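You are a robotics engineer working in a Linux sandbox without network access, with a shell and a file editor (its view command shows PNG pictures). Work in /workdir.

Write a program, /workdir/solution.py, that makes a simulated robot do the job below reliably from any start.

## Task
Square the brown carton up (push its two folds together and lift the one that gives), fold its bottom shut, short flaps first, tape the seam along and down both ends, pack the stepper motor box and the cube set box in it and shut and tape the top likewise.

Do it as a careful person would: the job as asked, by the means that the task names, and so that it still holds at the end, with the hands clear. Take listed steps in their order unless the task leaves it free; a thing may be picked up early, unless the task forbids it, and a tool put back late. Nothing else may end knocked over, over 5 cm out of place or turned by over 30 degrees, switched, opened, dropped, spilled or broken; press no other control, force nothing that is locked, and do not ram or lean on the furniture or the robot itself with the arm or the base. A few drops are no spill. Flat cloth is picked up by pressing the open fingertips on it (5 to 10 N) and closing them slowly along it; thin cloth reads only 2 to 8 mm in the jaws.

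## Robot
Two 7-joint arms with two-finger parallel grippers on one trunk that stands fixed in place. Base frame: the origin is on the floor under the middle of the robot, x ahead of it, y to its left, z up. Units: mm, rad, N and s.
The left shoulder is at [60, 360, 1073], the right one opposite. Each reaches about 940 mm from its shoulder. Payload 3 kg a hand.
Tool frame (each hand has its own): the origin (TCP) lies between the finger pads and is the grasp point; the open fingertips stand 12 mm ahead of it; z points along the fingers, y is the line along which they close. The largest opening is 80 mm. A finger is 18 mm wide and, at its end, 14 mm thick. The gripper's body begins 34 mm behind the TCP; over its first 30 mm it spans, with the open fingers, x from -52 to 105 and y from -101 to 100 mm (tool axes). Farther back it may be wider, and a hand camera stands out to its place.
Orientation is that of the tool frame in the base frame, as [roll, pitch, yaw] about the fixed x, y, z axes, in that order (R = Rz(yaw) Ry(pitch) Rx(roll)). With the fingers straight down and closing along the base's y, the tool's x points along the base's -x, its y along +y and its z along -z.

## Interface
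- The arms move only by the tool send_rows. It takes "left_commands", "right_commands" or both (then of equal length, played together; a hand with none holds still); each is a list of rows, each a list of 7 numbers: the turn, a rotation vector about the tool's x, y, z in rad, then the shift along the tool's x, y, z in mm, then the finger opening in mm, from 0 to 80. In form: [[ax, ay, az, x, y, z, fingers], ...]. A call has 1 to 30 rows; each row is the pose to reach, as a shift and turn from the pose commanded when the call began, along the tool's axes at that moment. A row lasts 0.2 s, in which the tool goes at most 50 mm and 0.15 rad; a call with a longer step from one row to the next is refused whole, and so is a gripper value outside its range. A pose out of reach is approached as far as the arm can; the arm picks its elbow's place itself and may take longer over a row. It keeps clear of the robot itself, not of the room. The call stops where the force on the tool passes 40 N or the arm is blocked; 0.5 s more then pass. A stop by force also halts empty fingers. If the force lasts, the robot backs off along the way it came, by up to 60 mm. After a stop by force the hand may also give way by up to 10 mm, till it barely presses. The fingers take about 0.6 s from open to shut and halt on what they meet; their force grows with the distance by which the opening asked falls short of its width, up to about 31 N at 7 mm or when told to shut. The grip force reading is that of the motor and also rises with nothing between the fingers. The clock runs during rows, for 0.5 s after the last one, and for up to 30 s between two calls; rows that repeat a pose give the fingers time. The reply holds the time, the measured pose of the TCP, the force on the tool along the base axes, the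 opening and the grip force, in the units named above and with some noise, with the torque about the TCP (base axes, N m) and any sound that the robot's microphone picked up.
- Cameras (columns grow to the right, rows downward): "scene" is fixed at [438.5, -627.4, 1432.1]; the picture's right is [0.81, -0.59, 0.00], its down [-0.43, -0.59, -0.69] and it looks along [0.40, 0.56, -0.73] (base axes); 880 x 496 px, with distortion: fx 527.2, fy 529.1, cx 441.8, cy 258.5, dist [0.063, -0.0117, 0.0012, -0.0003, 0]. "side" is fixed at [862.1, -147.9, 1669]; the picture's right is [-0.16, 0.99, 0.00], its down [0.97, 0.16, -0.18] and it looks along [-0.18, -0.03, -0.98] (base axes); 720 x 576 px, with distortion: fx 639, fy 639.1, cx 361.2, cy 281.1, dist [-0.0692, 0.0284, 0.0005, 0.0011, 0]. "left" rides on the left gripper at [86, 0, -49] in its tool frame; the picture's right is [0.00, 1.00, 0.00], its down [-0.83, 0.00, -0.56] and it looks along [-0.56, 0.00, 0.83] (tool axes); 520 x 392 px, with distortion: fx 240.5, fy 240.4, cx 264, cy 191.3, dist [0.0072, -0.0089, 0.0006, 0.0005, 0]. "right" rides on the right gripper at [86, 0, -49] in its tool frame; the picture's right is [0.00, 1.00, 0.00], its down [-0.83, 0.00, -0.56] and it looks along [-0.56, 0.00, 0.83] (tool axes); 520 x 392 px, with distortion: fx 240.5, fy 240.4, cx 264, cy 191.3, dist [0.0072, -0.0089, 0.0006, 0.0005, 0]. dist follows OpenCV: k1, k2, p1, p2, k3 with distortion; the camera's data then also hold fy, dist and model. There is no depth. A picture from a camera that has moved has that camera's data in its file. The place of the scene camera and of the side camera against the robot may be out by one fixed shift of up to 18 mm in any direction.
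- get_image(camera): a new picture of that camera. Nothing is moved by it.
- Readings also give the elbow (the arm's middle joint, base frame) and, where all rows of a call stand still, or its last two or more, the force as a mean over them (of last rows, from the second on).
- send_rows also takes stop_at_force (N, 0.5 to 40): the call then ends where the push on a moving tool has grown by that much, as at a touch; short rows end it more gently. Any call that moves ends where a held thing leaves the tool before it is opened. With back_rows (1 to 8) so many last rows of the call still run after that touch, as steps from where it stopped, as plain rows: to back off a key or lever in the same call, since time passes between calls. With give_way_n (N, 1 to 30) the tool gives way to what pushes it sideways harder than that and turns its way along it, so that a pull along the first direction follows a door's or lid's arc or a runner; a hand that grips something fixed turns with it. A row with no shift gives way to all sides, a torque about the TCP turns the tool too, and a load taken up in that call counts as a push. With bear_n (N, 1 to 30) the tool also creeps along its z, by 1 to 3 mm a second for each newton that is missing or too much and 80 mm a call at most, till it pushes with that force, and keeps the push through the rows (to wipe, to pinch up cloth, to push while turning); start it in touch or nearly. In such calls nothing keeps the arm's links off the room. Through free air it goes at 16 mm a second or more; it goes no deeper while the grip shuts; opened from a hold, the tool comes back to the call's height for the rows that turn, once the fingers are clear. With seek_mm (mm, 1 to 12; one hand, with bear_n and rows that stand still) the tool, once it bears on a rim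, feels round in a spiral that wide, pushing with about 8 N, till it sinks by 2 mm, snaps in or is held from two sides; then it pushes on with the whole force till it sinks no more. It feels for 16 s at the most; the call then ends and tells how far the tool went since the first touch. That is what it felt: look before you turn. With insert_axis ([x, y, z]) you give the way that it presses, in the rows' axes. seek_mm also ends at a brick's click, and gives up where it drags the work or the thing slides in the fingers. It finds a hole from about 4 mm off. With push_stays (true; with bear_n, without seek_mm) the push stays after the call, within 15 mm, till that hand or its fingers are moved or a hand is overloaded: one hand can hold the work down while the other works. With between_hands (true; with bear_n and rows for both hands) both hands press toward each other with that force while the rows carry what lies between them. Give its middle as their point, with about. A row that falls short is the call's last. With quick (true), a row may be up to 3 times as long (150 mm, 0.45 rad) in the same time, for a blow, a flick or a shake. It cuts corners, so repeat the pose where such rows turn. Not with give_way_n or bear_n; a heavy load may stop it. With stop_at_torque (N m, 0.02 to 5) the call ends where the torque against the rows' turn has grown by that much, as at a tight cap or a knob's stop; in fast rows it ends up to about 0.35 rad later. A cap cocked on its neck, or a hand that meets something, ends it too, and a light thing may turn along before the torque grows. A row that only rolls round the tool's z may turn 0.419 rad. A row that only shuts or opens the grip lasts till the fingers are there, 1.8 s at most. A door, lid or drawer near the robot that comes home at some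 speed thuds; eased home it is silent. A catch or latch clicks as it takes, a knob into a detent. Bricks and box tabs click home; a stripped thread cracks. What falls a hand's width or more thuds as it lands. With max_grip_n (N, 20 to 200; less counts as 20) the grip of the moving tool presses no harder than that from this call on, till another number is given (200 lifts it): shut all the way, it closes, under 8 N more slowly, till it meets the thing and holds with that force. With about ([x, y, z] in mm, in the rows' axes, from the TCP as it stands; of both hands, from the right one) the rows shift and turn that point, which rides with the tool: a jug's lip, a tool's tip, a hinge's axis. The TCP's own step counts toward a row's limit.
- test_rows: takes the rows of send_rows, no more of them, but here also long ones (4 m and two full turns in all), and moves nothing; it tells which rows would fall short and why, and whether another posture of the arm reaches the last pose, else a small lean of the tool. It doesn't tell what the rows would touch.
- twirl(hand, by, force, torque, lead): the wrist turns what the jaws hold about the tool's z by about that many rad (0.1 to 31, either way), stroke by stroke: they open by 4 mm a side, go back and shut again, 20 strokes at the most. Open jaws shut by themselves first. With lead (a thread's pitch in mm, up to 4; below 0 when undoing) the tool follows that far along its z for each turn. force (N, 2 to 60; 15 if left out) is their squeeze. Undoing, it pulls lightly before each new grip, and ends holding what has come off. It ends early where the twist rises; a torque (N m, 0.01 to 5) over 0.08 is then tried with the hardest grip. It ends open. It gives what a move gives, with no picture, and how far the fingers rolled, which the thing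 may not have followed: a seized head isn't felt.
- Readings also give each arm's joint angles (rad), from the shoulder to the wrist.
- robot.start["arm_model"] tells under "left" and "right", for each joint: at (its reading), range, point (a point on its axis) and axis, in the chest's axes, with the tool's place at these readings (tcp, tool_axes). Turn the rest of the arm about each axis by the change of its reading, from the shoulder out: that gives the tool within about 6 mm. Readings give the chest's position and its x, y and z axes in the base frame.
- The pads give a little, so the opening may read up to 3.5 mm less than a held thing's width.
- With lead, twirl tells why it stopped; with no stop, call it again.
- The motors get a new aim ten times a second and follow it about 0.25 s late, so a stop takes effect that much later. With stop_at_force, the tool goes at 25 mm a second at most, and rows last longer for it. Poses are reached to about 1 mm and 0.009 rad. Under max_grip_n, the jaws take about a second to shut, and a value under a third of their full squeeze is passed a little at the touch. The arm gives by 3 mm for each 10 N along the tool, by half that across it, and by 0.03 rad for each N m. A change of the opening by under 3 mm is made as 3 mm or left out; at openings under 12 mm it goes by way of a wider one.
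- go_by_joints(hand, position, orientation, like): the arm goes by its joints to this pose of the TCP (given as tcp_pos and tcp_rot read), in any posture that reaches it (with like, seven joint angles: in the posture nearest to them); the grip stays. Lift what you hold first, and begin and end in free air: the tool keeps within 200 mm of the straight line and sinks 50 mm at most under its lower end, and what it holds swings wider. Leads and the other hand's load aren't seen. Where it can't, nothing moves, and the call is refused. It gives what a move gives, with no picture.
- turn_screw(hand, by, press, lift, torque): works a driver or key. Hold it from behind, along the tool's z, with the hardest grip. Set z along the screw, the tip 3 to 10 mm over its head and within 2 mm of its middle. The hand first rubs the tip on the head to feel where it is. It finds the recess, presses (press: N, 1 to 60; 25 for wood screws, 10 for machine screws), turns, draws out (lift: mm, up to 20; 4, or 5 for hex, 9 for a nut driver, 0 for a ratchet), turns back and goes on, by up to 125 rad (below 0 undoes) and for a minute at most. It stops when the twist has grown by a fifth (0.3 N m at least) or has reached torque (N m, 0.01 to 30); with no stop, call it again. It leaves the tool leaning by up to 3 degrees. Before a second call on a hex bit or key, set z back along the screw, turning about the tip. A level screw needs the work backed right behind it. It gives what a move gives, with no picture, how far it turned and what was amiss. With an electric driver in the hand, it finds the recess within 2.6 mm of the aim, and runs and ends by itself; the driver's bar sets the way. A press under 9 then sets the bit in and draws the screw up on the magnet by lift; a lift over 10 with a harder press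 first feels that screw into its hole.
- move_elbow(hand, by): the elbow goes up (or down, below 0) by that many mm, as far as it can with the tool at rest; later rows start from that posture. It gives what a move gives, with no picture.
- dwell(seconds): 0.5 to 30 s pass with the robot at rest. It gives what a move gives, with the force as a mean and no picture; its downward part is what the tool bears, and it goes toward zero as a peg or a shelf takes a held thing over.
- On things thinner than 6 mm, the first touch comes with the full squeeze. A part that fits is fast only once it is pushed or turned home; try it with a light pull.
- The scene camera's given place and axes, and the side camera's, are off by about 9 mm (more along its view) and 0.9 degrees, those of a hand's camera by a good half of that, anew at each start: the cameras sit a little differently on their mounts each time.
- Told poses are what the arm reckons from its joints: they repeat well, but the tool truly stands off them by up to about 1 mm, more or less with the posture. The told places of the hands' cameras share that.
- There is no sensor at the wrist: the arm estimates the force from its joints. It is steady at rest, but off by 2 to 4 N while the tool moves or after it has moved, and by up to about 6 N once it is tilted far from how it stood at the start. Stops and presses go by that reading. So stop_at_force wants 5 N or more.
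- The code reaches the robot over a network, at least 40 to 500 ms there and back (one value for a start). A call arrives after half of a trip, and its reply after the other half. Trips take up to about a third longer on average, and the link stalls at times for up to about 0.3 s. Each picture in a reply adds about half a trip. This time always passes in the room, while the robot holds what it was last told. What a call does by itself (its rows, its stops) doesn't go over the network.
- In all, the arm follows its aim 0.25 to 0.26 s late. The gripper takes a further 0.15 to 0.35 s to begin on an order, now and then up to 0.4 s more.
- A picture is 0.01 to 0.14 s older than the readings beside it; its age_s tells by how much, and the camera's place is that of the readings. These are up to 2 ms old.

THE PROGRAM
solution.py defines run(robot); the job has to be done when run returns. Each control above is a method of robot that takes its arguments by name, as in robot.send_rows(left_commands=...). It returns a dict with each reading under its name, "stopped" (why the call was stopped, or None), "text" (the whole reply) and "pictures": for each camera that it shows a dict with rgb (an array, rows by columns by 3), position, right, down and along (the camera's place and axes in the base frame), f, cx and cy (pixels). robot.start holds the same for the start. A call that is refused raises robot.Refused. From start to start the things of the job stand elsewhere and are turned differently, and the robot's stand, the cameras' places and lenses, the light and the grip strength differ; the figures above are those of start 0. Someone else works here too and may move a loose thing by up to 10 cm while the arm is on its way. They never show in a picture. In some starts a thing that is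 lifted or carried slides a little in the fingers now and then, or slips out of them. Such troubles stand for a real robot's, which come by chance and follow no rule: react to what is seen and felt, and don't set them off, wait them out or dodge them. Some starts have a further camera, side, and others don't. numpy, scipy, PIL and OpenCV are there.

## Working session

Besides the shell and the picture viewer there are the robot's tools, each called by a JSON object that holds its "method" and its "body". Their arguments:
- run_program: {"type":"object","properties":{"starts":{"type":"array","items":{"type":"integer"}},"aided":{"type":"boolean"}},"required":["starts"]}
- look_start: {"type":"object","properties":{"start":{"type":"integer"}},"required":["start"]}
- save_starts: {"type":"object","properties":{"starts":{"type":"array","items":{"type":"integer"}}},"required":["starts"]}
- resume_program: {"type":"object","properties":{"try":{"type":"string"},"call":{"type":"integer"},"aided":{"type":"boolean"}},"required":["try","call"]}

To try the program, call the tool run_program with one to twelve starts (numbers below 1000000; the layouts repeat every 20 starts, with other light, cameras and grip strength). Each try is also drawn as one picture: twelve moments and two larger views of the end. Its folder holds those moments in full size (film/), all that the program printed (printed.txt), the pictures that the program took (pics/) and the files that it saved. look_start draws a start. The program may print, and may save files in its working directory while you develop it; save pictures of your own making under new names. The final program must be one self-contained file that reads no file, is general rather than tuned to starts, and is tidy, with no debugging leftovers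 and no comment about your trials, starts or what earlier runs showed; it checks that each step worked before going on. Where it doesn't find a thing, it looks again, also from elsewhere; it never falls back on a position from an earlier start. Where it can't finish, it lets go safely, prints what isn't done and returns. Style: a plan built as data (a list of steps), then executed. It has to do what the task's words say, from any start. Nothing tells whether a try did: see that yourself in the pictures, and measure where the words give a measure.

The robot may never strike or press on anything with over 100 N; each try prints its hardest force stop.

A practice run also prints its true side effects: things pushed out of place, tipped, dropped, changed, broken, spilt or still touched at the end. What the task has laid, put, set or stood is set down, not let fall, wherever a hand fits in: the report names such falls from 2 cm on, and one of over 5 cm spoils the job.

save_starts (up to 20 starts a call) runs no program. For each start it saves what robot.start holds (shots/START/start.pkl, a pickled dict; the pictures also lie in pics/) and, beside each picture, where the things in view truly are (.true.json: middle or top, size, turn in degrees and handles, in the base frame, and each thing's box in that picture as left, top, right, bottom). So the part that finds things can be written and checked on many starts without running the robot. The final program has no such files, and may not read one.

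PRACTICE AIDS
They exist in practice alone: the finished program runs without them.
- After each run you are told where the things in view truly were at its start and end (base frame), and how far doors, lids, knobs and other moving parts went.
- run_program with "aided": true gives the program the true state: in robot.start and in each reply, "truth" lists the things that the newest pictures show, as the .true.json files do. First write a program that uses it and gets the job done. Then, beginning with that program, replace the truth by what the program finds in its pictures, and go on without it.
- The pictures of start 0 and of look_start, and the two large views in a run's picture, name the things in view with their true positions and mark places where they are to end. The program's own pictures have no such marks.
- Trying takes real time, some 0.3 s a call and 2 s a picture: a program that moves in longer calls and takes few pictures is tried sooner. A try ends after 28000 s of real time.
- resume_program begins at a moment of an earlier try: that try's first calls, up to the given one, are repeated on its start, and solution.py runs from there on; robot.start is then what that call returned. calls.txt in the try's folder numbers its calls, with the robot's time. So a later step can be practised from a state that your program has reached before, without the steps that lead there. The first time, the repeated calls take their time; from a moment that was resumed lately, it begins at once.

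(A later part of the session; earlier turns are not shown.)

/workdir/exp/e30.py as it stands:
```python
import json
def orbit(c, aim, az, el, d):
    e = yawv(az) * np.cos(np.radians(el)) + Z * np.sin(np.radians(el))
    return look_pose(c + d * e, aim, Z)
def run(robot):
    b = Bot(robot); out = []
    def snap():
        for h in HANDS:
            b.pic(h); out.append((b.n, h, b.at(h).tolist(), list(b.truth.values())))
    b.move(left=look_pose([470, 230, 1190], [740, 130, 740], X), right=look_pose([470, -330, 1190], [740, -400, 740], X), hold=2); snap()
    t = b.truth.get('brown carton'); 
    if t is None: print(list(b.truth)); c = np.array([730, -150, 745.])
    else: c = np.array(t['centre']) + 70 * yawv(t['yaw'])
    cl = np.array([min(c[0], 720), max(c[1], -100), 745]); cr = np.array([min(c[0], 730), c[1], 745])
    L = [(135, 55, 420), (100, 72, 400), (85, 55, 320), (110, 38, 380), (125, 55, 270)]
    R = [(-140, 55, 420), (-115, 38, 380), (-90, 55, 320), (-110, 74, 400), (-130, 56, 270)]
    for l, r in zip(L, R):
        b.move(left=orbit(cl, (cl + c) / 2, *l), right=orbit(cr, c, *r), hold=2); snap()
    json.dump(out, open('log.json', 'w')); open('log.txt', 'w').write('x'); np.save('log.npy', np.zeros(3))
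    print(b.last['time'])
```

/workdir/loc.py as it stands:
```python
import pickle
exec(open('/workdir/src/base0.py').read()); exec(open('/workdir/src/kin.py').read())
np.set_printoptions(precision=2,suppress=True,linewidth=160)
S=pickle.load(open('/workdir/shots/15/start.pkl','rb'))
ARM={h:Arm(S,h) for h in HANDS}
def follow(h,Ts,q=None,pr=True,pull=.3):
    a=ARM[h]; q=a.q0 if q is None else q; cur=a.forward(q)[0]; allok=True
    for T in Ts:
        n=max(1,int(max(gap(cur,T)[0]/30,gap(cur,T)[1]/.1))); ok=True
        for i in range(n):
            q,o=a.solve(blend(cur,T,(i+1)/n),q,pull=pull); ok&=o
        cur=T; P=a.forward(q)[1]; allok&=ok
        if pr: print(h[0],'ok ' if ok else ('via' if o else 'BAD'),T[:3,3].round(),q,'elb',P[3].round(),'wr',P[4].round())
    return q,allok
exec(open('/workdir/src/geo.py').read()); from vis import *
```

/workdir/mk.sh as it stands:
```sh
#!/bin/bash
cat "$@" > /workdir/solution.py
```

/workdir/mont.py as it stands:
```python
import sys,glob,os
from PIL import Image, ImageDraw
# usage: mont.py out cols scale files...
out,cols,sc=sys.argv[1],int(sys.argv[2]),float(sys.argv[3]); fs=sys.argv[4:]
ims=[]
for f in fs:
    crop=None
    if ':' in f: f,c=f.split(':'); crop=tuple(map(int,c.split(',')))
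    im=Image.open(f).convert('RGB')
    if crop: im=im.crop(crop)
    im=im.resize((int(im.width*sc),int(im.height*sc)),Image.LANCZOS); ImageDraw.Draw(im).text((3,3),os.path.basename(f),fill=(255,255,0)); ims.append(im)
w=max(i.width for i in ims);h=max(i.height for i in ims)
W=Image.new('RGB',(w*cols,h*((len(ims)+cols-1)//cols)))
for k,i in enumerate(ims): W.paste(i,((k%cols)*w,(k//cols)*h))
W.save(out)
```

```bash
cd /workdir; sed -i 's/look_pose(c + d \* e, aim, Z)/look_pose(c + d * e, aim, -Z)/; s/740\], X)/740], -X)/g' exp/e30.py; ./mk.sh src/base0.py exp/e30.py; for c in "[755,-320,742],'yaw':-83" "[693,-51,742],'yaw':-97" "[782,-232,742],'yaw':-112" "[668,-116,742],'yaw':-62"; do echo $c; TRUTH="[{'name':'brown carton','centre':$c}]" python -W ignore dry.py -v 2>&1 | grep -E '#|STEP'; done; rm -f log.*
```

```text
[755,-320,742],'yaw':-83
  #1  {} (223, 'hand', 'hand') l m0.69 [ 552.  218. 1137.] [ 0.2 -0.1  0.   2.1  0.2  1.3  0.1] r m0.95 [ 553. -338. 1136.] [ 0.1 -0.2 -0.   2.1 -0.2  1.3  0.2]
  #4  {} (333, 'hand', 'hand') l m0.98 [ 599.  -10. 1060.] [ 0.4  0.2  0.2  1.9  0.1  0.9 -0.5] r m0.92 [ 618. -493. 1045.] [-0.1  0.1 -0.2  2.   0.1  1.  -0.9]
  #7 BAD {'left': (3, 5)} (359, 'hand', 'hand') l m0.00 [ 712.  -64. 1078.] [ 0.6  0.8  0.   0.8 -0.   1.5 -0.8] r m1.00 [ 653. -577.  960.] [-0.3  0.4 -0.1  1.9  0.5  0.9 -1.7]
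  #10  {} (386, 'cam', 'fore') l m0.11 [738. -14. 985.] [ 0.4  0.7  0.1  1.2  0.2  1.  -1.2] r m0.75 [ 746. -488.  959.] [-0.1  0.6 -0.1  1.6  0.1  1.  -1.6]
  #13  {} (396, 'cam', 'fore') l m0.70 [645.  86. 976.] [ 0.2  0.3  0.2  2.   0.6  0.6 -1.4] r m0.57 [ 731. -436. 1058.] [ 0.1  0.5 -0.1  1.4 -0.2  1.4 -1. ]
  #16  {} (266, 'hand', 'hand') l m0.82 [668. -63. 947.] [ 0.5  0.6  0.1  1.6  0.2  0.7 -0.8] r m0.72 [ 699. -446.  925.] [-0.1  0.4 -0.1  1.9  0.1  0.8 -0.9]
[693,-51,742],'yaw':-97
  #1  {} (223, 'hand', 'hand') l m0.69 [ 552.  218. 1137.] [ 0.2 -0.1  0.   2.1  0.2  1.3  0.1] r m0.95 [ 553. -338. 1136.] [ 0.1 -0.2 -0.   2.1 -0.2  1.3  0.2]
  #4  {} (60, 'hand', 'hand') l m0.99 [ 574.    7. 1042.] [ 0.4  0.2  0.2  1.8 -0.   1.  -0.2] r m0.84 [ 566. -220. 1041.] [ 0.3 -0.   0.   2.2  0.   1.  -0.4]
  #7 BAD {'left': (5, 7)} (75, 'hand', 'hand') l m0.00 [ 674.  -48. 1056.] [ 0.7  0.9 -0.2  0.8 -0.   1.7 -0.8] r m0.72 [ 599. -304.  958.] [ 0.1  0.1 -0.1  2.3  0.5  0.6 -1.4]
  #10  {} (106, 'cam', 'cam') l m0.14 [693.  -5. 961.] [ 0.5  0.7 -0.   1.4  0.1  1.1 -1.2] r m0.81 [ 684. -218.  959.] [ 0.2  0.4 -0.   1.8  0.   0.9 -1.4]
  #13  {} (117, 'cam', 'cam') l m0.80 [614.  90. 960.] [ 0.4  0.3  0.   2.1  0.4  0.6 -1.1] r m0.68 [ 669. -162. 1056.] [ 0.4  0.4 -0.1  1.5 -0.2  1.4 -0.8]
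  #16  {} (-24, 'hand', 'hand') l m0.74 [643. -47. 920.] [ 0.7  0.6 -0.1  1.5  0.1  0.9 -0.4] r m0.82 [ 642. -171.  919.] [ 0.4  0.4 -0.   2.   0.   0.8 -0.6]
[782,-232,742],'yaw':-112
  #1  {} (223, 'hand', 'hand') l m0.69 [ 552.  218. 1137.] [ 0.2 -0.1  0.   2.1  0.2  1.3  0.1] r m0.95 [ 553. -338. 1136.] [ 0.1 -0.2 -0.   2.1 -0.2  1.3  0.2]
  #4  {} (243, 'hand', 'hand') l m0.99 [ 603.   -6. 1054.] [ 0.4  0.3  0.2  1.8  0.   0.9 -0.4] r m0.92 [ 616. -399. 1044.] [ 0.   0.  -0.1  2.1  0.   1.  -0.7]
  #7 BAD {'left': (3, 5)} (263, 'hand', 'hand') l m0.00 [ 713.  -59. 1071.] [ 0.6  0.8 -0.1  0.8 -0.   1.5 -0.8] r m0.92 [ 651. -484.  960.] [-0.2  0.3 -0.1  2.   0.5  0.8 -1.7]
  #10  {} (290, 'cam', 'cam') l m0.00 [737. -12. 978.] [ 0.4  0.8  0.1  1.2  0.1  1.1 -1.2] r m0.83 [ 742. -395.  959.] [-0.   0.5 -0.   1.6  0.   1.  -1.5]
  #13  {} (303, 'cam', 'cam') l m0.67 [647.  87. 971.] [ 0.2  0.3  0.2  2.   0.5  0.6 -1.3] r m0.57 [ 728. -342. 1058.] [ 0.2  0.5 -0.1  1.4 -0.2  1.4 -0.9]
  #16  {} (168, 'hand', 'hand') l m0.76 [672. -59. 939.] [ 0.6  0.6  0.   1.6  0.2  0.7 -0.7] r m0.73 [ 697. -352.  923.] [ 0.1  0.4 -0.1  1.9  0.1  0.8 -0.8]
[668,-116,742],'yaw':-62
  #1  {} (223, 'hand', 'hand') l m0.69 [ 552.  218. 1137.] [ 0.2 -0.1  0.   2.1  0.2  1.3  0.1] r m0.95 [ 553. -338. 1136.] [ 0.1 -0.2 -0.   2.1 -0.2  1.3  0.2]
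  #4  {} (118, 'hand', 'hand') l m0.99 [ 587.    1. 1046.] [ 0.4  0.3  0.2  1.8 -0.   1.  -0.3] r m0.85 [ 583. -277. 1041.] [ 0.2 -0.  -0.   2.2  0.   1.  -0.5]
  #7 BAD {'left': (4, 6)} (136, 'hand', 'hand') l m0.00 [ 689.  -52. 1061.] [ 0.7  0.9 -0.2  0.8 -0.   1.6 -0.9] r m0.77 [ 615. -362.  958.] [ 0.   0.1 -0.1  2.2  0.5  0.7 -1.5]
  #10  {} (165, 'cam', 'cam') l m0.06 [710.  -7. 967.] [ 0.5  0.7 -0.   1.3  0.1  1.1 -1.2] r m0.87 [ 701. -275.  959.] [ 0.2  0.4 -0.   1.8  0.   0.9 -1.5]
  #13  {} (175, 'cam', 'cam') l m0.74 [628.  88. 964.] [ 0.4  0.3  0.1  2.1  0.5  0.6 -1.2] r m0.71 [ 686. -219. 1056.] [ 0.4  0.4 -0.1  1.5 -0.2  1.4 -0.9]
  #16  {} (38, 'hand', 'hand') l m0.74 [655. -53. 926.] [ 0.6  0.6 -0.   1.5  0.1  0.9 -0.5] r m0.84 [ 659. -228.  919.] [ 0.3  0.4 -0.1  2.   0.   0.8 -0.7]
```

```bash
cd /workdir; python - <<'E'
s=open('exp/e30.py').read()
s=s.replace("cl = np.array([min(c[0], 720), max(c[1], -100), 745])","cl = np.array([690, max(c[1], -60), 745])")
s=s.replace("L = [(135, 55, 420), (100, 72, 400), (85, 55, 320), (110, 38, 380), (125, 55, 270)]","L = [(145, 55, 420), (125, 70, 400), (120, 55, 280), (85, 52, 340), (105, 38, 400)]")
s=s.replace("R = [(-140, 55, 420), (-115, 38, 380), (-90, 55, 320), (-110, 74, 400), (-130, 56, 270)]","R = [(-135, 55, 420), (-115, 38, 400), (-85, 52, 340), (-110, 74, 400), (-125, 56, 280)]")
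open('exp/e30.py','w').write(s)
E
./mk.sh src/base0.py exp/e30.py; for c in "[755,-320,742],'yaw':-83" "[693,-51,742],'yaw':-97" "[782,-232,742],'yaw':-112" "[746,-30,742],'yaw':93"; do echo $c; TRUTH="[{'name':'brown carton','centre':$c}]" python -W ignore dry.py 2>&1 | grep -E '#|STEP'; done; rm -f log.*
```

```text
[755,-320,742],'yaw':-83
[693,-51,742],'yaw':-97
[782,-232,742],'yaw':-112
[746,-30,742],'yaw':93
  #13 BAD {'right': (3, 6)} (50, 'l7', 'wr') l m0.85 [712. 160. 969.] [ 0.2  0.5  0.2  1.7 -0.   1.  -1.2] r m0.00 [ 721.   -3. 1057.] [ 0.6  0.9 -0.2  0.8 -0.   1.7 -0.6]
  #16 BAD {'right': (0, 0)} (83, 'cam', 'hand') l m0.90 [641. 253. 972.] [-0.   0.2  0.2  2.1  0.4  0.7 -1.4] r m0.00 [694. -21. 929.] [ 0.5  0.7 -0.1  1.5  0.1  1.  -0.4]
```

{"method": "run_program", "body": {"starts": [0,4,8,13,14,19], "aided": true}}

```text
start 0: the program ran to its end; ended at 22 s after 18 calls; force stops 0; side effects: none; picture: runs/032_start0/film.png
truly, at the start (base frame, mm): brown carton middle [774.0, -180.0, 742.0], turned -122.0 degrees; stepper motor box middle [830.0, -15.0, 765.0], turned 98.0 degrees; brown carton inside top [740.0, -159.0, 813.0], turned -122.0 degrees; cube set box middle [712.0, 58.0, 755.0], turned 45.0 degrees; brown carton back bottom flap middle [631.0, -256.0, 751.0], turned to 0.0 degrees (shut 90.0, open 0.0); brown carton right bottom flap middle [618.0, -283.0, 744.0], turned to -0.0 degrees (shut 90.0, open 0.0); brown carton right wall middle [684.0, -324.0, 744.0], turned to 2.0 degrees (shut 90.0, open 0.0); brown carton back wall middle [700.0, -299.0, 751.0], turned to 178.0 degrees (shut 90.0, open 0.0); brown carton front bottom flap middle [705.0, -137.0, 742.0], turned to 0.0 degrees (shut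 90.0, open 0.0); brown carton left bottom flap middle [724.0, -113.0, 748.0], turned to 0.0 degrees (shut 90.0, open 0.0); brown carton right top flap middle [750.0, -365.0, 744.0], turned to -0.0 degrees (shut 90.0, open 0.0); brown carton back top flap middle [769.0, -342.0, 751.0], turned to 0.0 degrees (shut 90.0, open 0.0); brown carton left wall middle [790.0, -154.0, 748.0], turned to 2.0 degrees (shut 90.0, open 0.0); brown carton front top flap middle [843.0, -223.0, 742.0], turned to 0.0 degrees (shut 90.0, open 0.0); brown carton left top flap middle [855.0, -195.0, 748.0], turned to 0.0 degrees (shut 90.0, open 0.0)
truly, at the end (base frame, mm): brown carton middle [774.0, -180.0, 742.0], turned -122.0 degrees; stepper motor box middle [830.0, -15.0, 765.0], turned 98.0 degrees; brown carton inside top [740.0, -159.0, 813.0], turned -122.0 degrees; cube set box middle [712.0, 58.0, 755.0], turned 45.0 degrees; brown carton back wall middle [700.0, -299.0, 751.0], turned to 178.0 degrees (shut 90.0, open 0.0); brown carton right wall middle [684.0, -324.0, 744.0], turned to 2.0 degrees (shut 90.0, open 0.0); brown carton back bottom flap middle [631.0, -256.0, 751.0], turned to 0.0 degrees (shut 90.0, open 0.0); brown carton back top flap middle [769.0, -342.0, 751.0], turned to 0.0 degrees (shut 90.0, open 0.0); brown carton right bottom flap middle [618.0, -283.0, 744.0], turned to -0.0 degrees (shut 90.0, open 0.0); brown carton right top flap middle [750.0, -365.0, 744.0], turned to -0.0 degrees (shut 90.0, open 0.0); brown carton front bottom flap middle [705.0, -137.0, 742.0], turned to 0.0 degrees (shut 90.0, open 0.0); brown carton left wall middle [790.0, -154.0, 748.0], turned to 2.0 degrees (shut 90.0, open 0.0); brown carton front top flap middle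 [843.0, -223.0, 742.0], turned to 0.0 degrees (shut 90.0, open 0.0); brown carton left bottom flap middle [724.0, -113.0, 748.0], turned to 0.0 degrees (shut 90.0, open 0.0); brown carton left top flap middle [855.0, -195.0, 748.0], turned to 0.0 degrees (shut 90.0, open 0.0); carton leaflet middle [1035.0, -241.0, 873.0], turned -100.0 degrees
truly, parts that move: brown carton back bottom flap turns from 90 (shut) to 0 (open) degrees: 0 at the start, 0 to 0 on the way, 0 at the end; brown carton right bottom flap turns from 90 (shut) to 0 (open) degrees: -0 at the start, -0 to -0 on the way, -0 at the end; brown carton right wall turns from 90 (shut) to 0 (open) degrees: 2 at the start, 2 to 2 on the way, 2 at the end; brown carton back wall turns from 90 (shut) to 0 (open) degrees: 178 at the start, 178 to 178 on the way, 178 at the end; brown carton front bottom flap turns from 90 (shut) to 0 (open) degrees: 0 at the start, 0 to 0 on the way, 0 at the end; brown carton left bottom flap turns from 90 (shut) to 0 (open) degrees: 0 at the start, 0 to 0 on the way, 0 at the end; brown carton right top flap turns from 90 (shut) to 0 (open) degrees: -0 at the start, -0 to -0 on the way, -0 at the end; brown carton back top flap turns from 90 (shut) to 0 (open) degrees: 0 at the start, 0 to 0 on the way, 0 at the end
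20.2

start 4: the program ran to its end; ended at 15 s after 18 calls; force stops 0; side effects: none; picture: runs/032_start4/film.png
truly, at the start (base frame, mm): brown carton middle [761.0, -119.0, 742.0], turned -106.0 degrees; stepper motor box middle [909.0, 163.0, 765.0], turned 34.0 degrees; brown carton inside top [723.0, -108.0, 813.0], turned -106.0 degrees; cube set box middle [679.0, 76.0, 755.0], turned -87.0 degrees; brown carton back bottom flap middle [644.0, -231.0, 751.0], turned to 0.0 degrees (shut 90.0, open 0.0); brown carton right bottom flap middle [639.0, -261.0, 744.0], turned to -0.0 degrees (shut 90.0, open 0.0); brown carton back wall middle [722.0, -254.0, 751.0], turned to 178.0 degrees (shut 90.0, open 0.0); brown carton front bottom flap middle [683.0, -97.0, 742.0], turned to 0.0 degrees (shut 90.0, open 0.0); brown carton back top flap middle [800.0, -276.0, 751.0], turned to 0.0 degrees (shut 90.0, open 0.0); brown carton left bottom flap middle [695.0, -69.0, 748.0], turned to 0.0 degrees (shut 90.0, open 0.0); brown carton left wall middle [769.0, -91.0, 748.0], turned to 2.0 degrees (shut 90.0, open 0.0); red tape gun middle [804.0, -451.0, 769.0], turned 4.0 degrees; brown carton front top flap middle [839.0, -142.0, 742.0], turned to 0.0 degrees (shut 90.0, open 0.0); brown carton left top flap middle [843.0, -112.0, 748.0], turned to 0.0 degrees (shut 90.0, open 0.0)
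truly, at the end (base frame, mm): brown carton middle [761.0, -119.0, 742.0], turned -106.0 degrees; stepper motor box middle [909.0, 163.0, 765.0], turned 34.0 degrees; brown carton inside top [723.0, -108.0, 813.0], turned -106.0 degrees; cube set box middle [679.0, 76.0, 755.0], turned -87.0 degrees; brown carton back wall middle [722.0, -254.0, 751.0], turned to 178.0 degrees (shut 90.0, open 0.0); brown carton back bottom flap middle [644.0, -231.0, 751.0], turned to 0.0 degrees (shut 90.0, open 0.0); brown carton back top flap middle [800.0, -276.0, 751.0], turned to 0.0 degrees (shut 90.0, open 0.0); brown carton front bottom flap middle [683.0, -97.0, 742.0], turned to 0.0 degrees (shut 90.0, open 0.0); brown carton left wall middle [769.0, -91.0, 748.0], turned to 2.0 degrees (shut 90.0, open 0.0); brown carton left bottom flap middle [695.0, -69.0, 748.0], turned to 0.0 degrees (shut 90.0, open 0.0); brown carton front top flap middle [839.0, -142.0, 742.0], turned to 0.0 degrees (shut 90.0, open 0.0); brown carton left top flap middle [843.0, -112.0, 748.0], turned to 0.0 degrees (shut 90.0, open 0.0); red tape gun middle [804.0, -451.0, 769.0], turned 4.0 degrees
truly, parts that move: brown carton back bottom flap turns from 90 (shut) to 0 (open) degrees: 0 at the start, 0 to 0 on the way, 0 at the end; brown carton right bottom flap turns from 90 (shut) to 0 (open) degrees: -0 at the start, -0 to -0 on the way, -0 at the end; brown carton back wall turns from 90 (shut) to 0 (open) degrees: 178 at the start, 178 to 178 on the way, 178 at the end; brown carton front bottom flap turns from 90 (shut) to 0 (open) degrees: 0 at the start, 0 to 0 on the way, 0 at the end; brown carton back top flap turns from 90 (shut) to 0 (open) degrees: 0 at the start, 0 to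 0 on the way, 0 at the end; brown carton left bottom flap turns from 90 (shut) to 0 (open) degrees: 0 at the start, 0 to 0 on the way, 0 at the end; brown carton left wall turns from 90 (shut) to 0 (open) degrees: 2 at the start, 2 to 2 on the way, 2 at the end; brown carton front top flap turns from 90 (shut) to 0 (open) degrees: 0 at the start, 0 to 0 on the way, 0 at the end
14.7

start 8: the program ran to its end; ended at 13 s after 18 calls; force stops 0; side effects: none; picture: runs/032_start8/film.png
truly, at the start (base frame, mm): stepper motor box middle [889.0, 99.0, 765.0], turned 68.0 degrees; brown carton inside top [755.0, -138.0, 813.0], turned 119.0 degrees; cube set box middle [817.0, 210.0, 755.0], turned -45.0 degrees; brown carton left top flap middle [668.0, -221.0, 748.0], turned to 0.0 degrees (shut 90.0, open 0.0); brown carton front top flap middle [650.0, -197.0, 742.0], turned to 0.0 degrees (shut 90.0, open 0.0); brown carton back top flap middle [581.0, -75.0, 751.0], turned to 0.0 degrees (shut 90.0, open 0.0); brown carton left wall middle [735.0, -183.0, 748.0], turned to 2.0 degrees (shut 90.0, open 0.0); brown carton right top flap middle [570.0, -46.0, 744.0], turned to -0.0 degrees (shut 90.0, open 0.0); brown carton back wall middle [652.0, -35.0, 751.0], turned to 178.0 degrees (shut 90.0, open 0.0); brown carton right wall middle [638.0, -9.0, 744.0], turned to 2.0 degrees (shut 90.0, open 0.0); brown carton right bottom flap middle [705.0, 29.0, 744.0], turned to -0.0 degrees (shut 90.0, open 0.0); brown carton back bottom flap middle [723.0, 5.0, 751.0], turned to 0.0 degrees (shut 90.0, open 0.0); brown carton left bottom flap middle [803.0, -146.0, 748.0], turned to 0.0 degrees (shut 90.0, open 0.0); brown carton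 front bottom flap middle [792.0, -117.0, 742.0], turned to 0.0 degrees (shut 90.0, open 0.0); red tape gun middle [760.0, -493.0, 769.0], turned 22.0 degrees
truly, at the end (base frame, mm): brown carton middle [721.0, -157.0, 742.0], turned 119.0 degrees; stepper motor box middle [889.0, 99.0, 765.0], turned 68.0 degrees; brown carton inside top [755.0, -138.0, 813.0], turned 119.0 degrees; cube set box middle [817.0, 210.0, 755.0], turned -45.0 degrees; brown carton left top flap middle [668.0, -221.0, 748.0], turned to 0.0 degrees (shut 90.0, open 0.0); brown carton left wall middle [735.0, -183.0, 748.0], turned to 2.0 degrees (shut 90.0, open 0.0); brown carton front top flap middle [650.0, -197.0, 742.0], turned to 0.0 degrees (shut 90.0, open 0.0); brown carton left bottom flap middle [803.0, -146.0, 748.0], turned to 0.0 degrees (shut 90.0, open 0.0); brown carton front bottom flap middle [792.0, -117.0, 742.0], turned to 0.0 degrees (shut 90.0, open 0.0); brown carton back top flap middle [581.0, -75.0, 751.0], turned to 0.0 degrees (shut 90.0, open 0.0); brown carton back wall middle [652.0, -35.0, 751.0], turned to 178.0 degrees (shut 90.0, open 0.0); brown carton right bottom flap middle [705.0, 29.0, 744.0], turned to -0.0 degrees (shut 90.0, open 0.0); brown carton right top flap middle [570.0, -46.0, 744.0], turned to -0.0 degrees (shut 90.0, open 0.0); brown carton right wall middle [638.0, -9.0, 744.0], turned to 2.0 degrees (shut 90.0, open 0.0); brown carton back bottom flap middle [723.0, 5.0, 751.0], turned to 0.0 degrees (shut 90.0, open 0.0); red tape gun middle [760.0, -493.0, 769.0], turned 22.0 degrees
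truly, parts that move: brown carton left top flap turns from 90 (shut) to 0 (open) degrees: 0 at the start, 0 to 0 on the way, 0 at the end; brown carton front top flap turns from 90 (shut) to 0 (open) degrees: 0 at the start, 0 to 0 on the way, 0 at the end; brown carton back top flap turns from 90 (shut) to 0 (open) degrees: 0 at the start, 0 to 0 on the way, 0 at the end; brown carton left wall turns from 90 (shut) to 0 (open) degrees: 2 at the start, 2 to 2 on the way, 2 at the end; brown carton right top flap turns from 90 (shut) to 0 (open) degrees: -0 at the start, -0 to -0 on the way, -0 at the end; brown carton back wall turns from 90 (shut) to 0 (open) degrees: 178 at the start, 178 to 178 on the way, 178 at the end; brown carton right wall turns from 90 (shut) to 0 (open) degrees: 2 at the start, 2 to 2 on the way, 2 at the end; brown carton right bottom flap turns from 90 (shut) to 0 (open) degrees: -0 at the start, -0 to -0 on the way, -0 at the end
['stepper motor box', 'brown carton inside', 'cube set box', 'brown carton left top flap', 'brown carton front top flap', 'brown carton back top flap', 'brown carton left wall', 'brown carton right top flap', 'brown carton back wall', 'brown carton right wall', 'brown carton right bottom flap', 'brown carton back bottom flap', 'brown carton left bottom flap', 'brown carton front bottom flap', 'red tape gun']
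13.2

start 13: the program ran to its end; ended at 17 s after 18 calls; force stops 0; side effects: none; picture: runs/032_start13/film.png
truly, at the start (base frame, mm): brown carton middle [782.0, -232.0, 742.0], turned -112.0 degrees; stepper motor box middle [784.0, 151.0, 765.0], turned 9.0 degrees; brown carton inside top [745.0, -217.0, 813.0], turned -112.0 degrees; cube set box middle [754.0, 25.0, 755.0], turned -82.0 degrees; brown carton back bottom flap middle [654.0, -331.0, 751.0], turned to 0.0 degrees (shut 90.0, open 0.0); brown carton right bottom flap middle [646.0, -361.0, 744.0], turned to -0.0 degrees (shut 90.0, open 0.0); brown carton right wall middle [718.0, -390.0, 744.0], turned to 2.0 degrees (shut 90.0, open 0.0); brown carton back wall middle [729.0, -362.0, 751.0], turned to 178.0 degrees (shut 90.0, open 0.0); brown carton front bottom flap middle [706.0, -202.0, 742.0], turned to 0.0 degrees (shut 90.0, open 0.0); brown carton left bottom flap middle [721.0, -175.0, 748.0], turned to 0.0 degrees (shut 90.0, open 0.0); brown carton right top flap middle [790.0, -419.0, 744.0], turned to -0.0 degrees (shut 90.0, open 0.0); brown carton back top flap middle [805.0, -392.0, 751.0], turned to 0.0 degrees (shut 90.0, open 0.0); brown carton left wall middle [793.0, -204.0, 748.0], turned to 2.0 degrees (shut 90.0, open 0.0); brown carton front top flap middle [857.0, -262.0, 742.0], turned to 0.0 degrees (shut 90.0, open 0.0)
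truly, at the end (base frame, mm): brown carton middle [782.0, -232.0, 742.0], turned -112.0 degrees; stepper motor box middle [784.0, 151.0, 765.0], turned 9.0 degrees; brown carton inside top [745.0, -217.0, 813.0], turned -112.0 degrees; cube set box middle [754.0, 25.0, 755.0], turned -82.0 degrees; brown carton back wall middle [729.0, -362.0, 751.0], turned to 178.0 degrees (shut 90.0, open 0.0); brown carton back bottom flap middle [654.0, -331.0, 751.0], turned to 0.0 degrees (shut 90.0, open 0.0); brown carton right wall middle [718.0, -390.0, 744.0], turned to 2.0 degrees (shut 90.0, open 0.0); brown carton right bottom flap middle [646.0, -361.0, 744.0], turned to -0.0 degrees (shut 90.0, open 0.0); brown carton back top flap middle [805.0, -392.0, 751.0], turned to 0.0 degrees (shut 90.0, open 0.0); brown carton right top flap middle [790.0, -419.0, 744.0], turned to -0.0 degrees (shut 90.0, open 0.0); brown carton front bottom flap middle [706.0, -202.0, 742.0], turned to 0.0 degrees (shut 90.0, open 0.0); brown carton left wall middle [793.0, -204.0, 748.0], turned to 2.0 degrees (shut 90.0, open 0.0); brown carton left bottom flap middle [721.0, -175.0, 748.0], turned to 0.0 degrees (shut 90.0, open 0.0); brown carton front top flap middle [857.0, -262.0, 742.0], turned to 0.0 degrees (shut 90.0, open 0.0); brown carton left top flap middle [865.0, -233.0, 748.0], turned to 0.0 degrees (shut 90.0, open 0.0); red tape gun middle [778.0, -628.0, 769.0], turned 2.0 degrees
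truly, parts that move: brown carton back bottom flap turns from 90 (shut) to 0 (open) degrees: 0 at the start, 0 to 0 on the way, 0 at the end; brown carton right bottom flap turns from 90 (shut) to 0 (open) degrees: -0 at the start, -0 to -0 on the way, -0 at the end; brown carton right wall turns from 90 (shut) to 0 (open) degrees: 2 at the start, 2 to 2 on the way, 2 at the end; brown carton back wall turns from 90 (shut) to 0 (open) degrees: 178 at the start, 178 to 178 on the way, 178 at the end; brown carton front bottom flap turns from 90 (shut) to 0 (open) degrees: 0 at the start, 0 to 0 on the way, 0 at the end; brown carton left bottom flap turns from 90 (shut) to 0 (open) degrees: 0 at the start, 0 to 0 on the way, 0 at the end; brown carton right top flap turns from 90 (shut) to 0 (open) degrees: -0 at the start, -0 to -0 on the way, -0 at the end; brown carton back top flap turns from 90 (shut) to 0 (open) degrees: 0 at the start, 0 to 0 on the way, 0 at the end
16.4

start 14: the program ran to its end; ended at 17 s after 18 calls; force stops 0; side effects: none; picture: runs/032_start14/film.png
truly, at the start (base frame, mm): brown carton middle [755.0, -320.0, 742.0], turned -83.0 degrees; stepper motor box middle [873.0, -94.0, 765.0], turned -151.0 degrees; brown carton inside top [715.0, -325.0, 813.0], turned -83.0 degrees; cube set box middle [748.0, -68.0, 755.0], turned 29.0 degrees; brown carton back bottom flap middle [691.0, -469.0, 751.0], turned to 0.0 degrees (shut 90.0, open 0.0); brown carton right bottom flap middle [699.0, -499.0, 744.0], turned to -0.0 degrees (shut 90.0, open 0.0); brown carton front bottom flap middle [674.0, -331.0, 742.0], turned to 0.0 degrees (shut 90.0, open 0.0); brown carton left bottom flap middle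 [674.0, -300.0, 748.0], turned to 0.0 degrees (shut 90.0, open 0.0); brown carton back wall middle [772.0, -459.0, 751.0], turned to 178.0 degrees (shut 90.0, open 0.0); brown carton right wall middle [776.0, -489.0, 744.0], turned to 2.0 degrees (shut 90.0, open 0.0); brown carton left wall middle [751.0, -291.0, 748.0], turned to 2.0 degrees (shut 90.0, open 0.0)
truly, at the end (base frame, mm): brown carton middle [755.0, -320.0, 742.0], turned -83.0 degrees; stepper motor box middle [873.0, -94.0, 765.0], turned -151.0 degrees; brown carton inside top [715.0, -325.0, 813.0], turned -83.0 degrees; cube set box middle [748.0, -68.0, 755.0], turned 29.0 degrees; brown carton back bottom flap middle [691.0, -469.0, 751.0], turned to 0.0 degrees (shut 90.0, open 0.0); brown carton right bottom flap middle [699.0, -499.0, 744.0], turned to -0.0 degrees (shut 90.0, open 0.0); brown carton back wall middle [772.0, -459.0, 751.0], turned to 178.0 degrees (shut 90.0, open 0.0); brown carton right wall middle [776.0, -489.0, 744.0], turned to 2.0 degrees (shut 90.0, open 0.0); brown carton front bottom flap middle [674.0, -331.0, 742.0], turned to 0.0 degrees (shut 90.0, open 0.0); brown carton back top flap middle [853.0, -449.0, 751.0], turned to 0.0 degrees (shut 90.0, open 0.0); brown carton left bottom flap middle [674.0, -300.0, 748.0], turned to 0.0 degrees (shut 90.0, open 0.0); brown carton right top flap middle [853.0, -480.0, 744.0], turned to -0.0 degrees (shut 90.0, open 0.0); brown carton left wall middle [751.0, -291.0, 748.0], turned to 2.0 degrees (shut 90.0, open 0.0); brown carton front top flap middle [835.0, -310.0, 742.0], turned to 0.0 degrees (shut 90.0, open 0.0); brown carton left top flap middle [828.0, -281.0, 748.0], turned to 0.0 degrees (shut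 90.0, open 0.0); red tape gun middle [824.0, -659.0, 769.0], turned -4.0 degrees
truly, parts that move: brown carton back bottom flap turns from 90 (shut) to 0 (open) degrees: 0 at the start, 0 to 0 on the way, 0 at the end; brown carton right bottom flap turns from 90 (shut) to 0 (open) degrees: -0 at the start, -0 to -0 on the way, -0 at the end; brown carton front bottom flap turns from 90 (shut) to 0 (open) degrees: 0 at the start, 0 to 0 on the way, 0 at the end; brown carton left bottom flap turns from 90 (shut) to 0 (open) degrees: 0 at the start, 0 to 0 on the way, 0 at the end; brown carton back wall turns from 90 (shut) to 0 (open) degrees: 178 at the start, 178 to 178 on the way, 178 at the end; brown carton right wall turns from 90 (shut) to 0 (open) degrees: 2 at the start, 2 to 2 on the way, 2 at the end; brown carton left wall turns from 90 (shut) to 0 (open) degrees: 2 at the start, 2 to 2 on the way, 2 at the end; brown carton back top flap turns from 90 (shut) to 0 (open) degrees: 0 at the start, 0 to 0 on the way, 0 at the end
16.5

start 19: the program ran to its end; ended at 14 s after 18 calls; force stops 0; side effects: none; picture: runs/032_start19/film.png
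truly, at the start (base frame, mm): brown carton middle [746.0, -254.0, 742.0], turned -89.0 degrees; stepper motor box middle [733.0, -12.0, 765.0], turned 77.0 degrees; brown carton inside top [706.0, -254.0, 813.0], turned -89.0 degrees; cube set box middle [632.0, 69.0, 755.0], turned 104.0 degrees; brown carton back bottom flap middle [666.0, -394.0, 751.0], turned to 0.0 degrees (shut 90.0, open 0.0); brown carton right bottom flap middle [670.0, -424.0, 744.0], turned to -0.0 degrees (shut 90.0, open 0.0); brown carton front bottom flap middle [665.0, -254.0, 742.0], turned to 0.0 degrees (shut 90.0, open 0.0); brown carton left bottom flap middle [668.0, -224.0, 748.0], turned to 0.0 degrees (shut 90.0, open 0.0); brown carton back wall middle [748.0, -393.0, 751.0], turned to 178.0 degrees (shut 90.0, open 0.0); brown carton right wall middle [748.0, -424.0, 744.0], turned to 2.0 degrees (shut 90.0, open 0.0); brown carton left wall middle [746.0, -223.0, 748.0], turned to 2.0 degrees (shut 90.0, open 0.0); red tape gun middle [744.0, -586.0, 769.0], turned 10.0 degrees
truly, at the end (base frame, mm): brown carton middle [746.0, -254.0, 742.0], turned -89.0 degrees; stepper motor box middle [733.0, -12.0, 765.0], turned 77.0 degrees; brown carton inside top [706.0, -254.0, 813.0], turned -89.0 degrees; cube set box middle [632.0, 69.0, 755.0], turned 104.0 degrees; brown carton back bottom flap middle [666.0, -394.0, 751.0], turned to 0.0 degrees (shut 90.0, open 0.0); brown carton back wall middle [748.0, -393.0, 751.0], turned to 178.0 degrees (shut 90.0, open 0.0); brown carton right bottom flap middle [670.0, -424.0, 744.0], turned to -0.0 degrees (shut 90.0, open 0.0); brown carton right wall middle [748.0, -424.0, 744.0], turned to 2.0 degrees (shut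 90.0, open 0.0); brown carton back top flap middle [829.0, -393.0, 751.0], turned to 0.0 degrees (shut 90.0, open 0.0); brown carton right top flap middle [825.0, -423.0, 744.0], turned to -0.0 degrees (shut 90.0, open 0.0); brown carton front bottom flap middle [665.0, -254.0, 742.0], turned to 0.0 degrees (shut 90.0, open 0.0); brown carton left bottom flap middle [668.0, -224.0, 748.0], turned to 0.0 degrees (shut 90.0, open 0.0); brown carton left wall middle [746.0, -223.0, 748.0], turned to 2.0 degrees (shut 90.0, open 0.0); red tape gun middle [744.0, -586.0, 769.0], turned 10.0 degrees; brown carton front top flap middle [827.0, -253.0, 742.0], turned to 0.0 degrees (shut 90.0, open 0.0); brown carton left top flap middle [823.0, -223.0, 748.0], turned to 0.0 degrees (shut 90.0, open 0.0)
truly, parts that move: brown carton back bottom flap turns from 90 (shut) to 0 (open) degrees: 0 at the start, 0 to 0 on the way, 0 at the end; brown carton right bottom flap turns from 90 (shut) to 0 (open) degrees: -0 at the start, -0 to -0 on the way, -0 at the end; brown carton front bottom flap turns from 90 (shut) to 0 (open) degrees: 0 at the start, 0 to 0 on the way, 0 at the end; brown carton left bottom flap turns from 90 (shut) to 0 (open) degrees: 0 at the start, 0 to 0 on the way, 0 at the end; brown carton back wall turns from 90 (shut) to 0 (open) degrees: 178 at the start, 178 to 178 on the way, 178 at the end; brown carton right wall turns from 90 (shut) to 0 (open) degrees: 2 at the start, 2 to 2 on the way, 2 at the end; brown carton left wall turns from 90 (shut) to 0 (open) degrees: 2 at the start, 2 to 2 on the way, 2 at the end; brown carton back top flap turns from 90 (shut) to 0 (open) degrees: 0 at the start, 0 to 0 on the way, 0 at the end
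13.7
```

```bash
cd /workdir; ls runs/032*; ls runs | tail -7; cat runs/03[2-7]*/printed.txt | cut -c1-200
```

```text
runs/032_start0:
calls.txt
film
film.png
log.json
log.npy
log.txt
pics
printed.txt
solution.py

runs/032_start13:
calls.txt
film
film.png
log.json
log.npy
log.txt
pics
printed.txt
solution.py

runs/032_start14:
calls.txt
film
film.png
log.json
log.npy
log.txt
pics
printed.txt
solution.py

runs/032_start19:
calls.txt
film
film.png
log.json
log.npy
log.txt
pics
printed.txt
solution.py

runs/032_start4:
calls.txt
film
film.png
log.json
log.npy
log.txt
pics
printed.txt
solution.py

runs/032_start8:
calls.txt
film
film.png
log.json
log.npy
log.txt
pics
printed.txt
solution.py
031_start15
032_start0
032_start13
032_start14
032_start19
032_start4
032_start8
20.2
16.4
16.5
13.7
14.7
['stepper motor box', 'brown carton inside', 'cube set box', 'brown carton left top flap', 'brown carton front top flap', 'brown carton back top flap', 'brown carton left wall', 'brown carton right to
13.2
```

```bash
cd /workdir
python mont.py tmp/m.png 6 0.62 runs/032_start0/pics/*_left.png runs/032_start0/pics/*_right.png runs/032_start13/pics/*_left.png runs/032_start13/pics/*_right.png runs/032_start8/pics/*_left.png runs/032_start8/pics/*_right.png; ls runs/032_start0/pics | head -30
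```

```text
000_left.json
000_left.png
000_right.json
000_right.png
000_scene.json
000_scene.png
000_side.json
000_side.png
002_left.json
002_left.png
003_right.json
003_right.png
006_left.json
006_left.png
007_right.json
007_right.png
009_left.json
009_left.png
010_right.json
010_right.png
013_left.json
013_left.png
014_right.json
014_right.png
016_left.json
016_left.png
017_right.json
017_right.png
020_left.json
020_left.png
```

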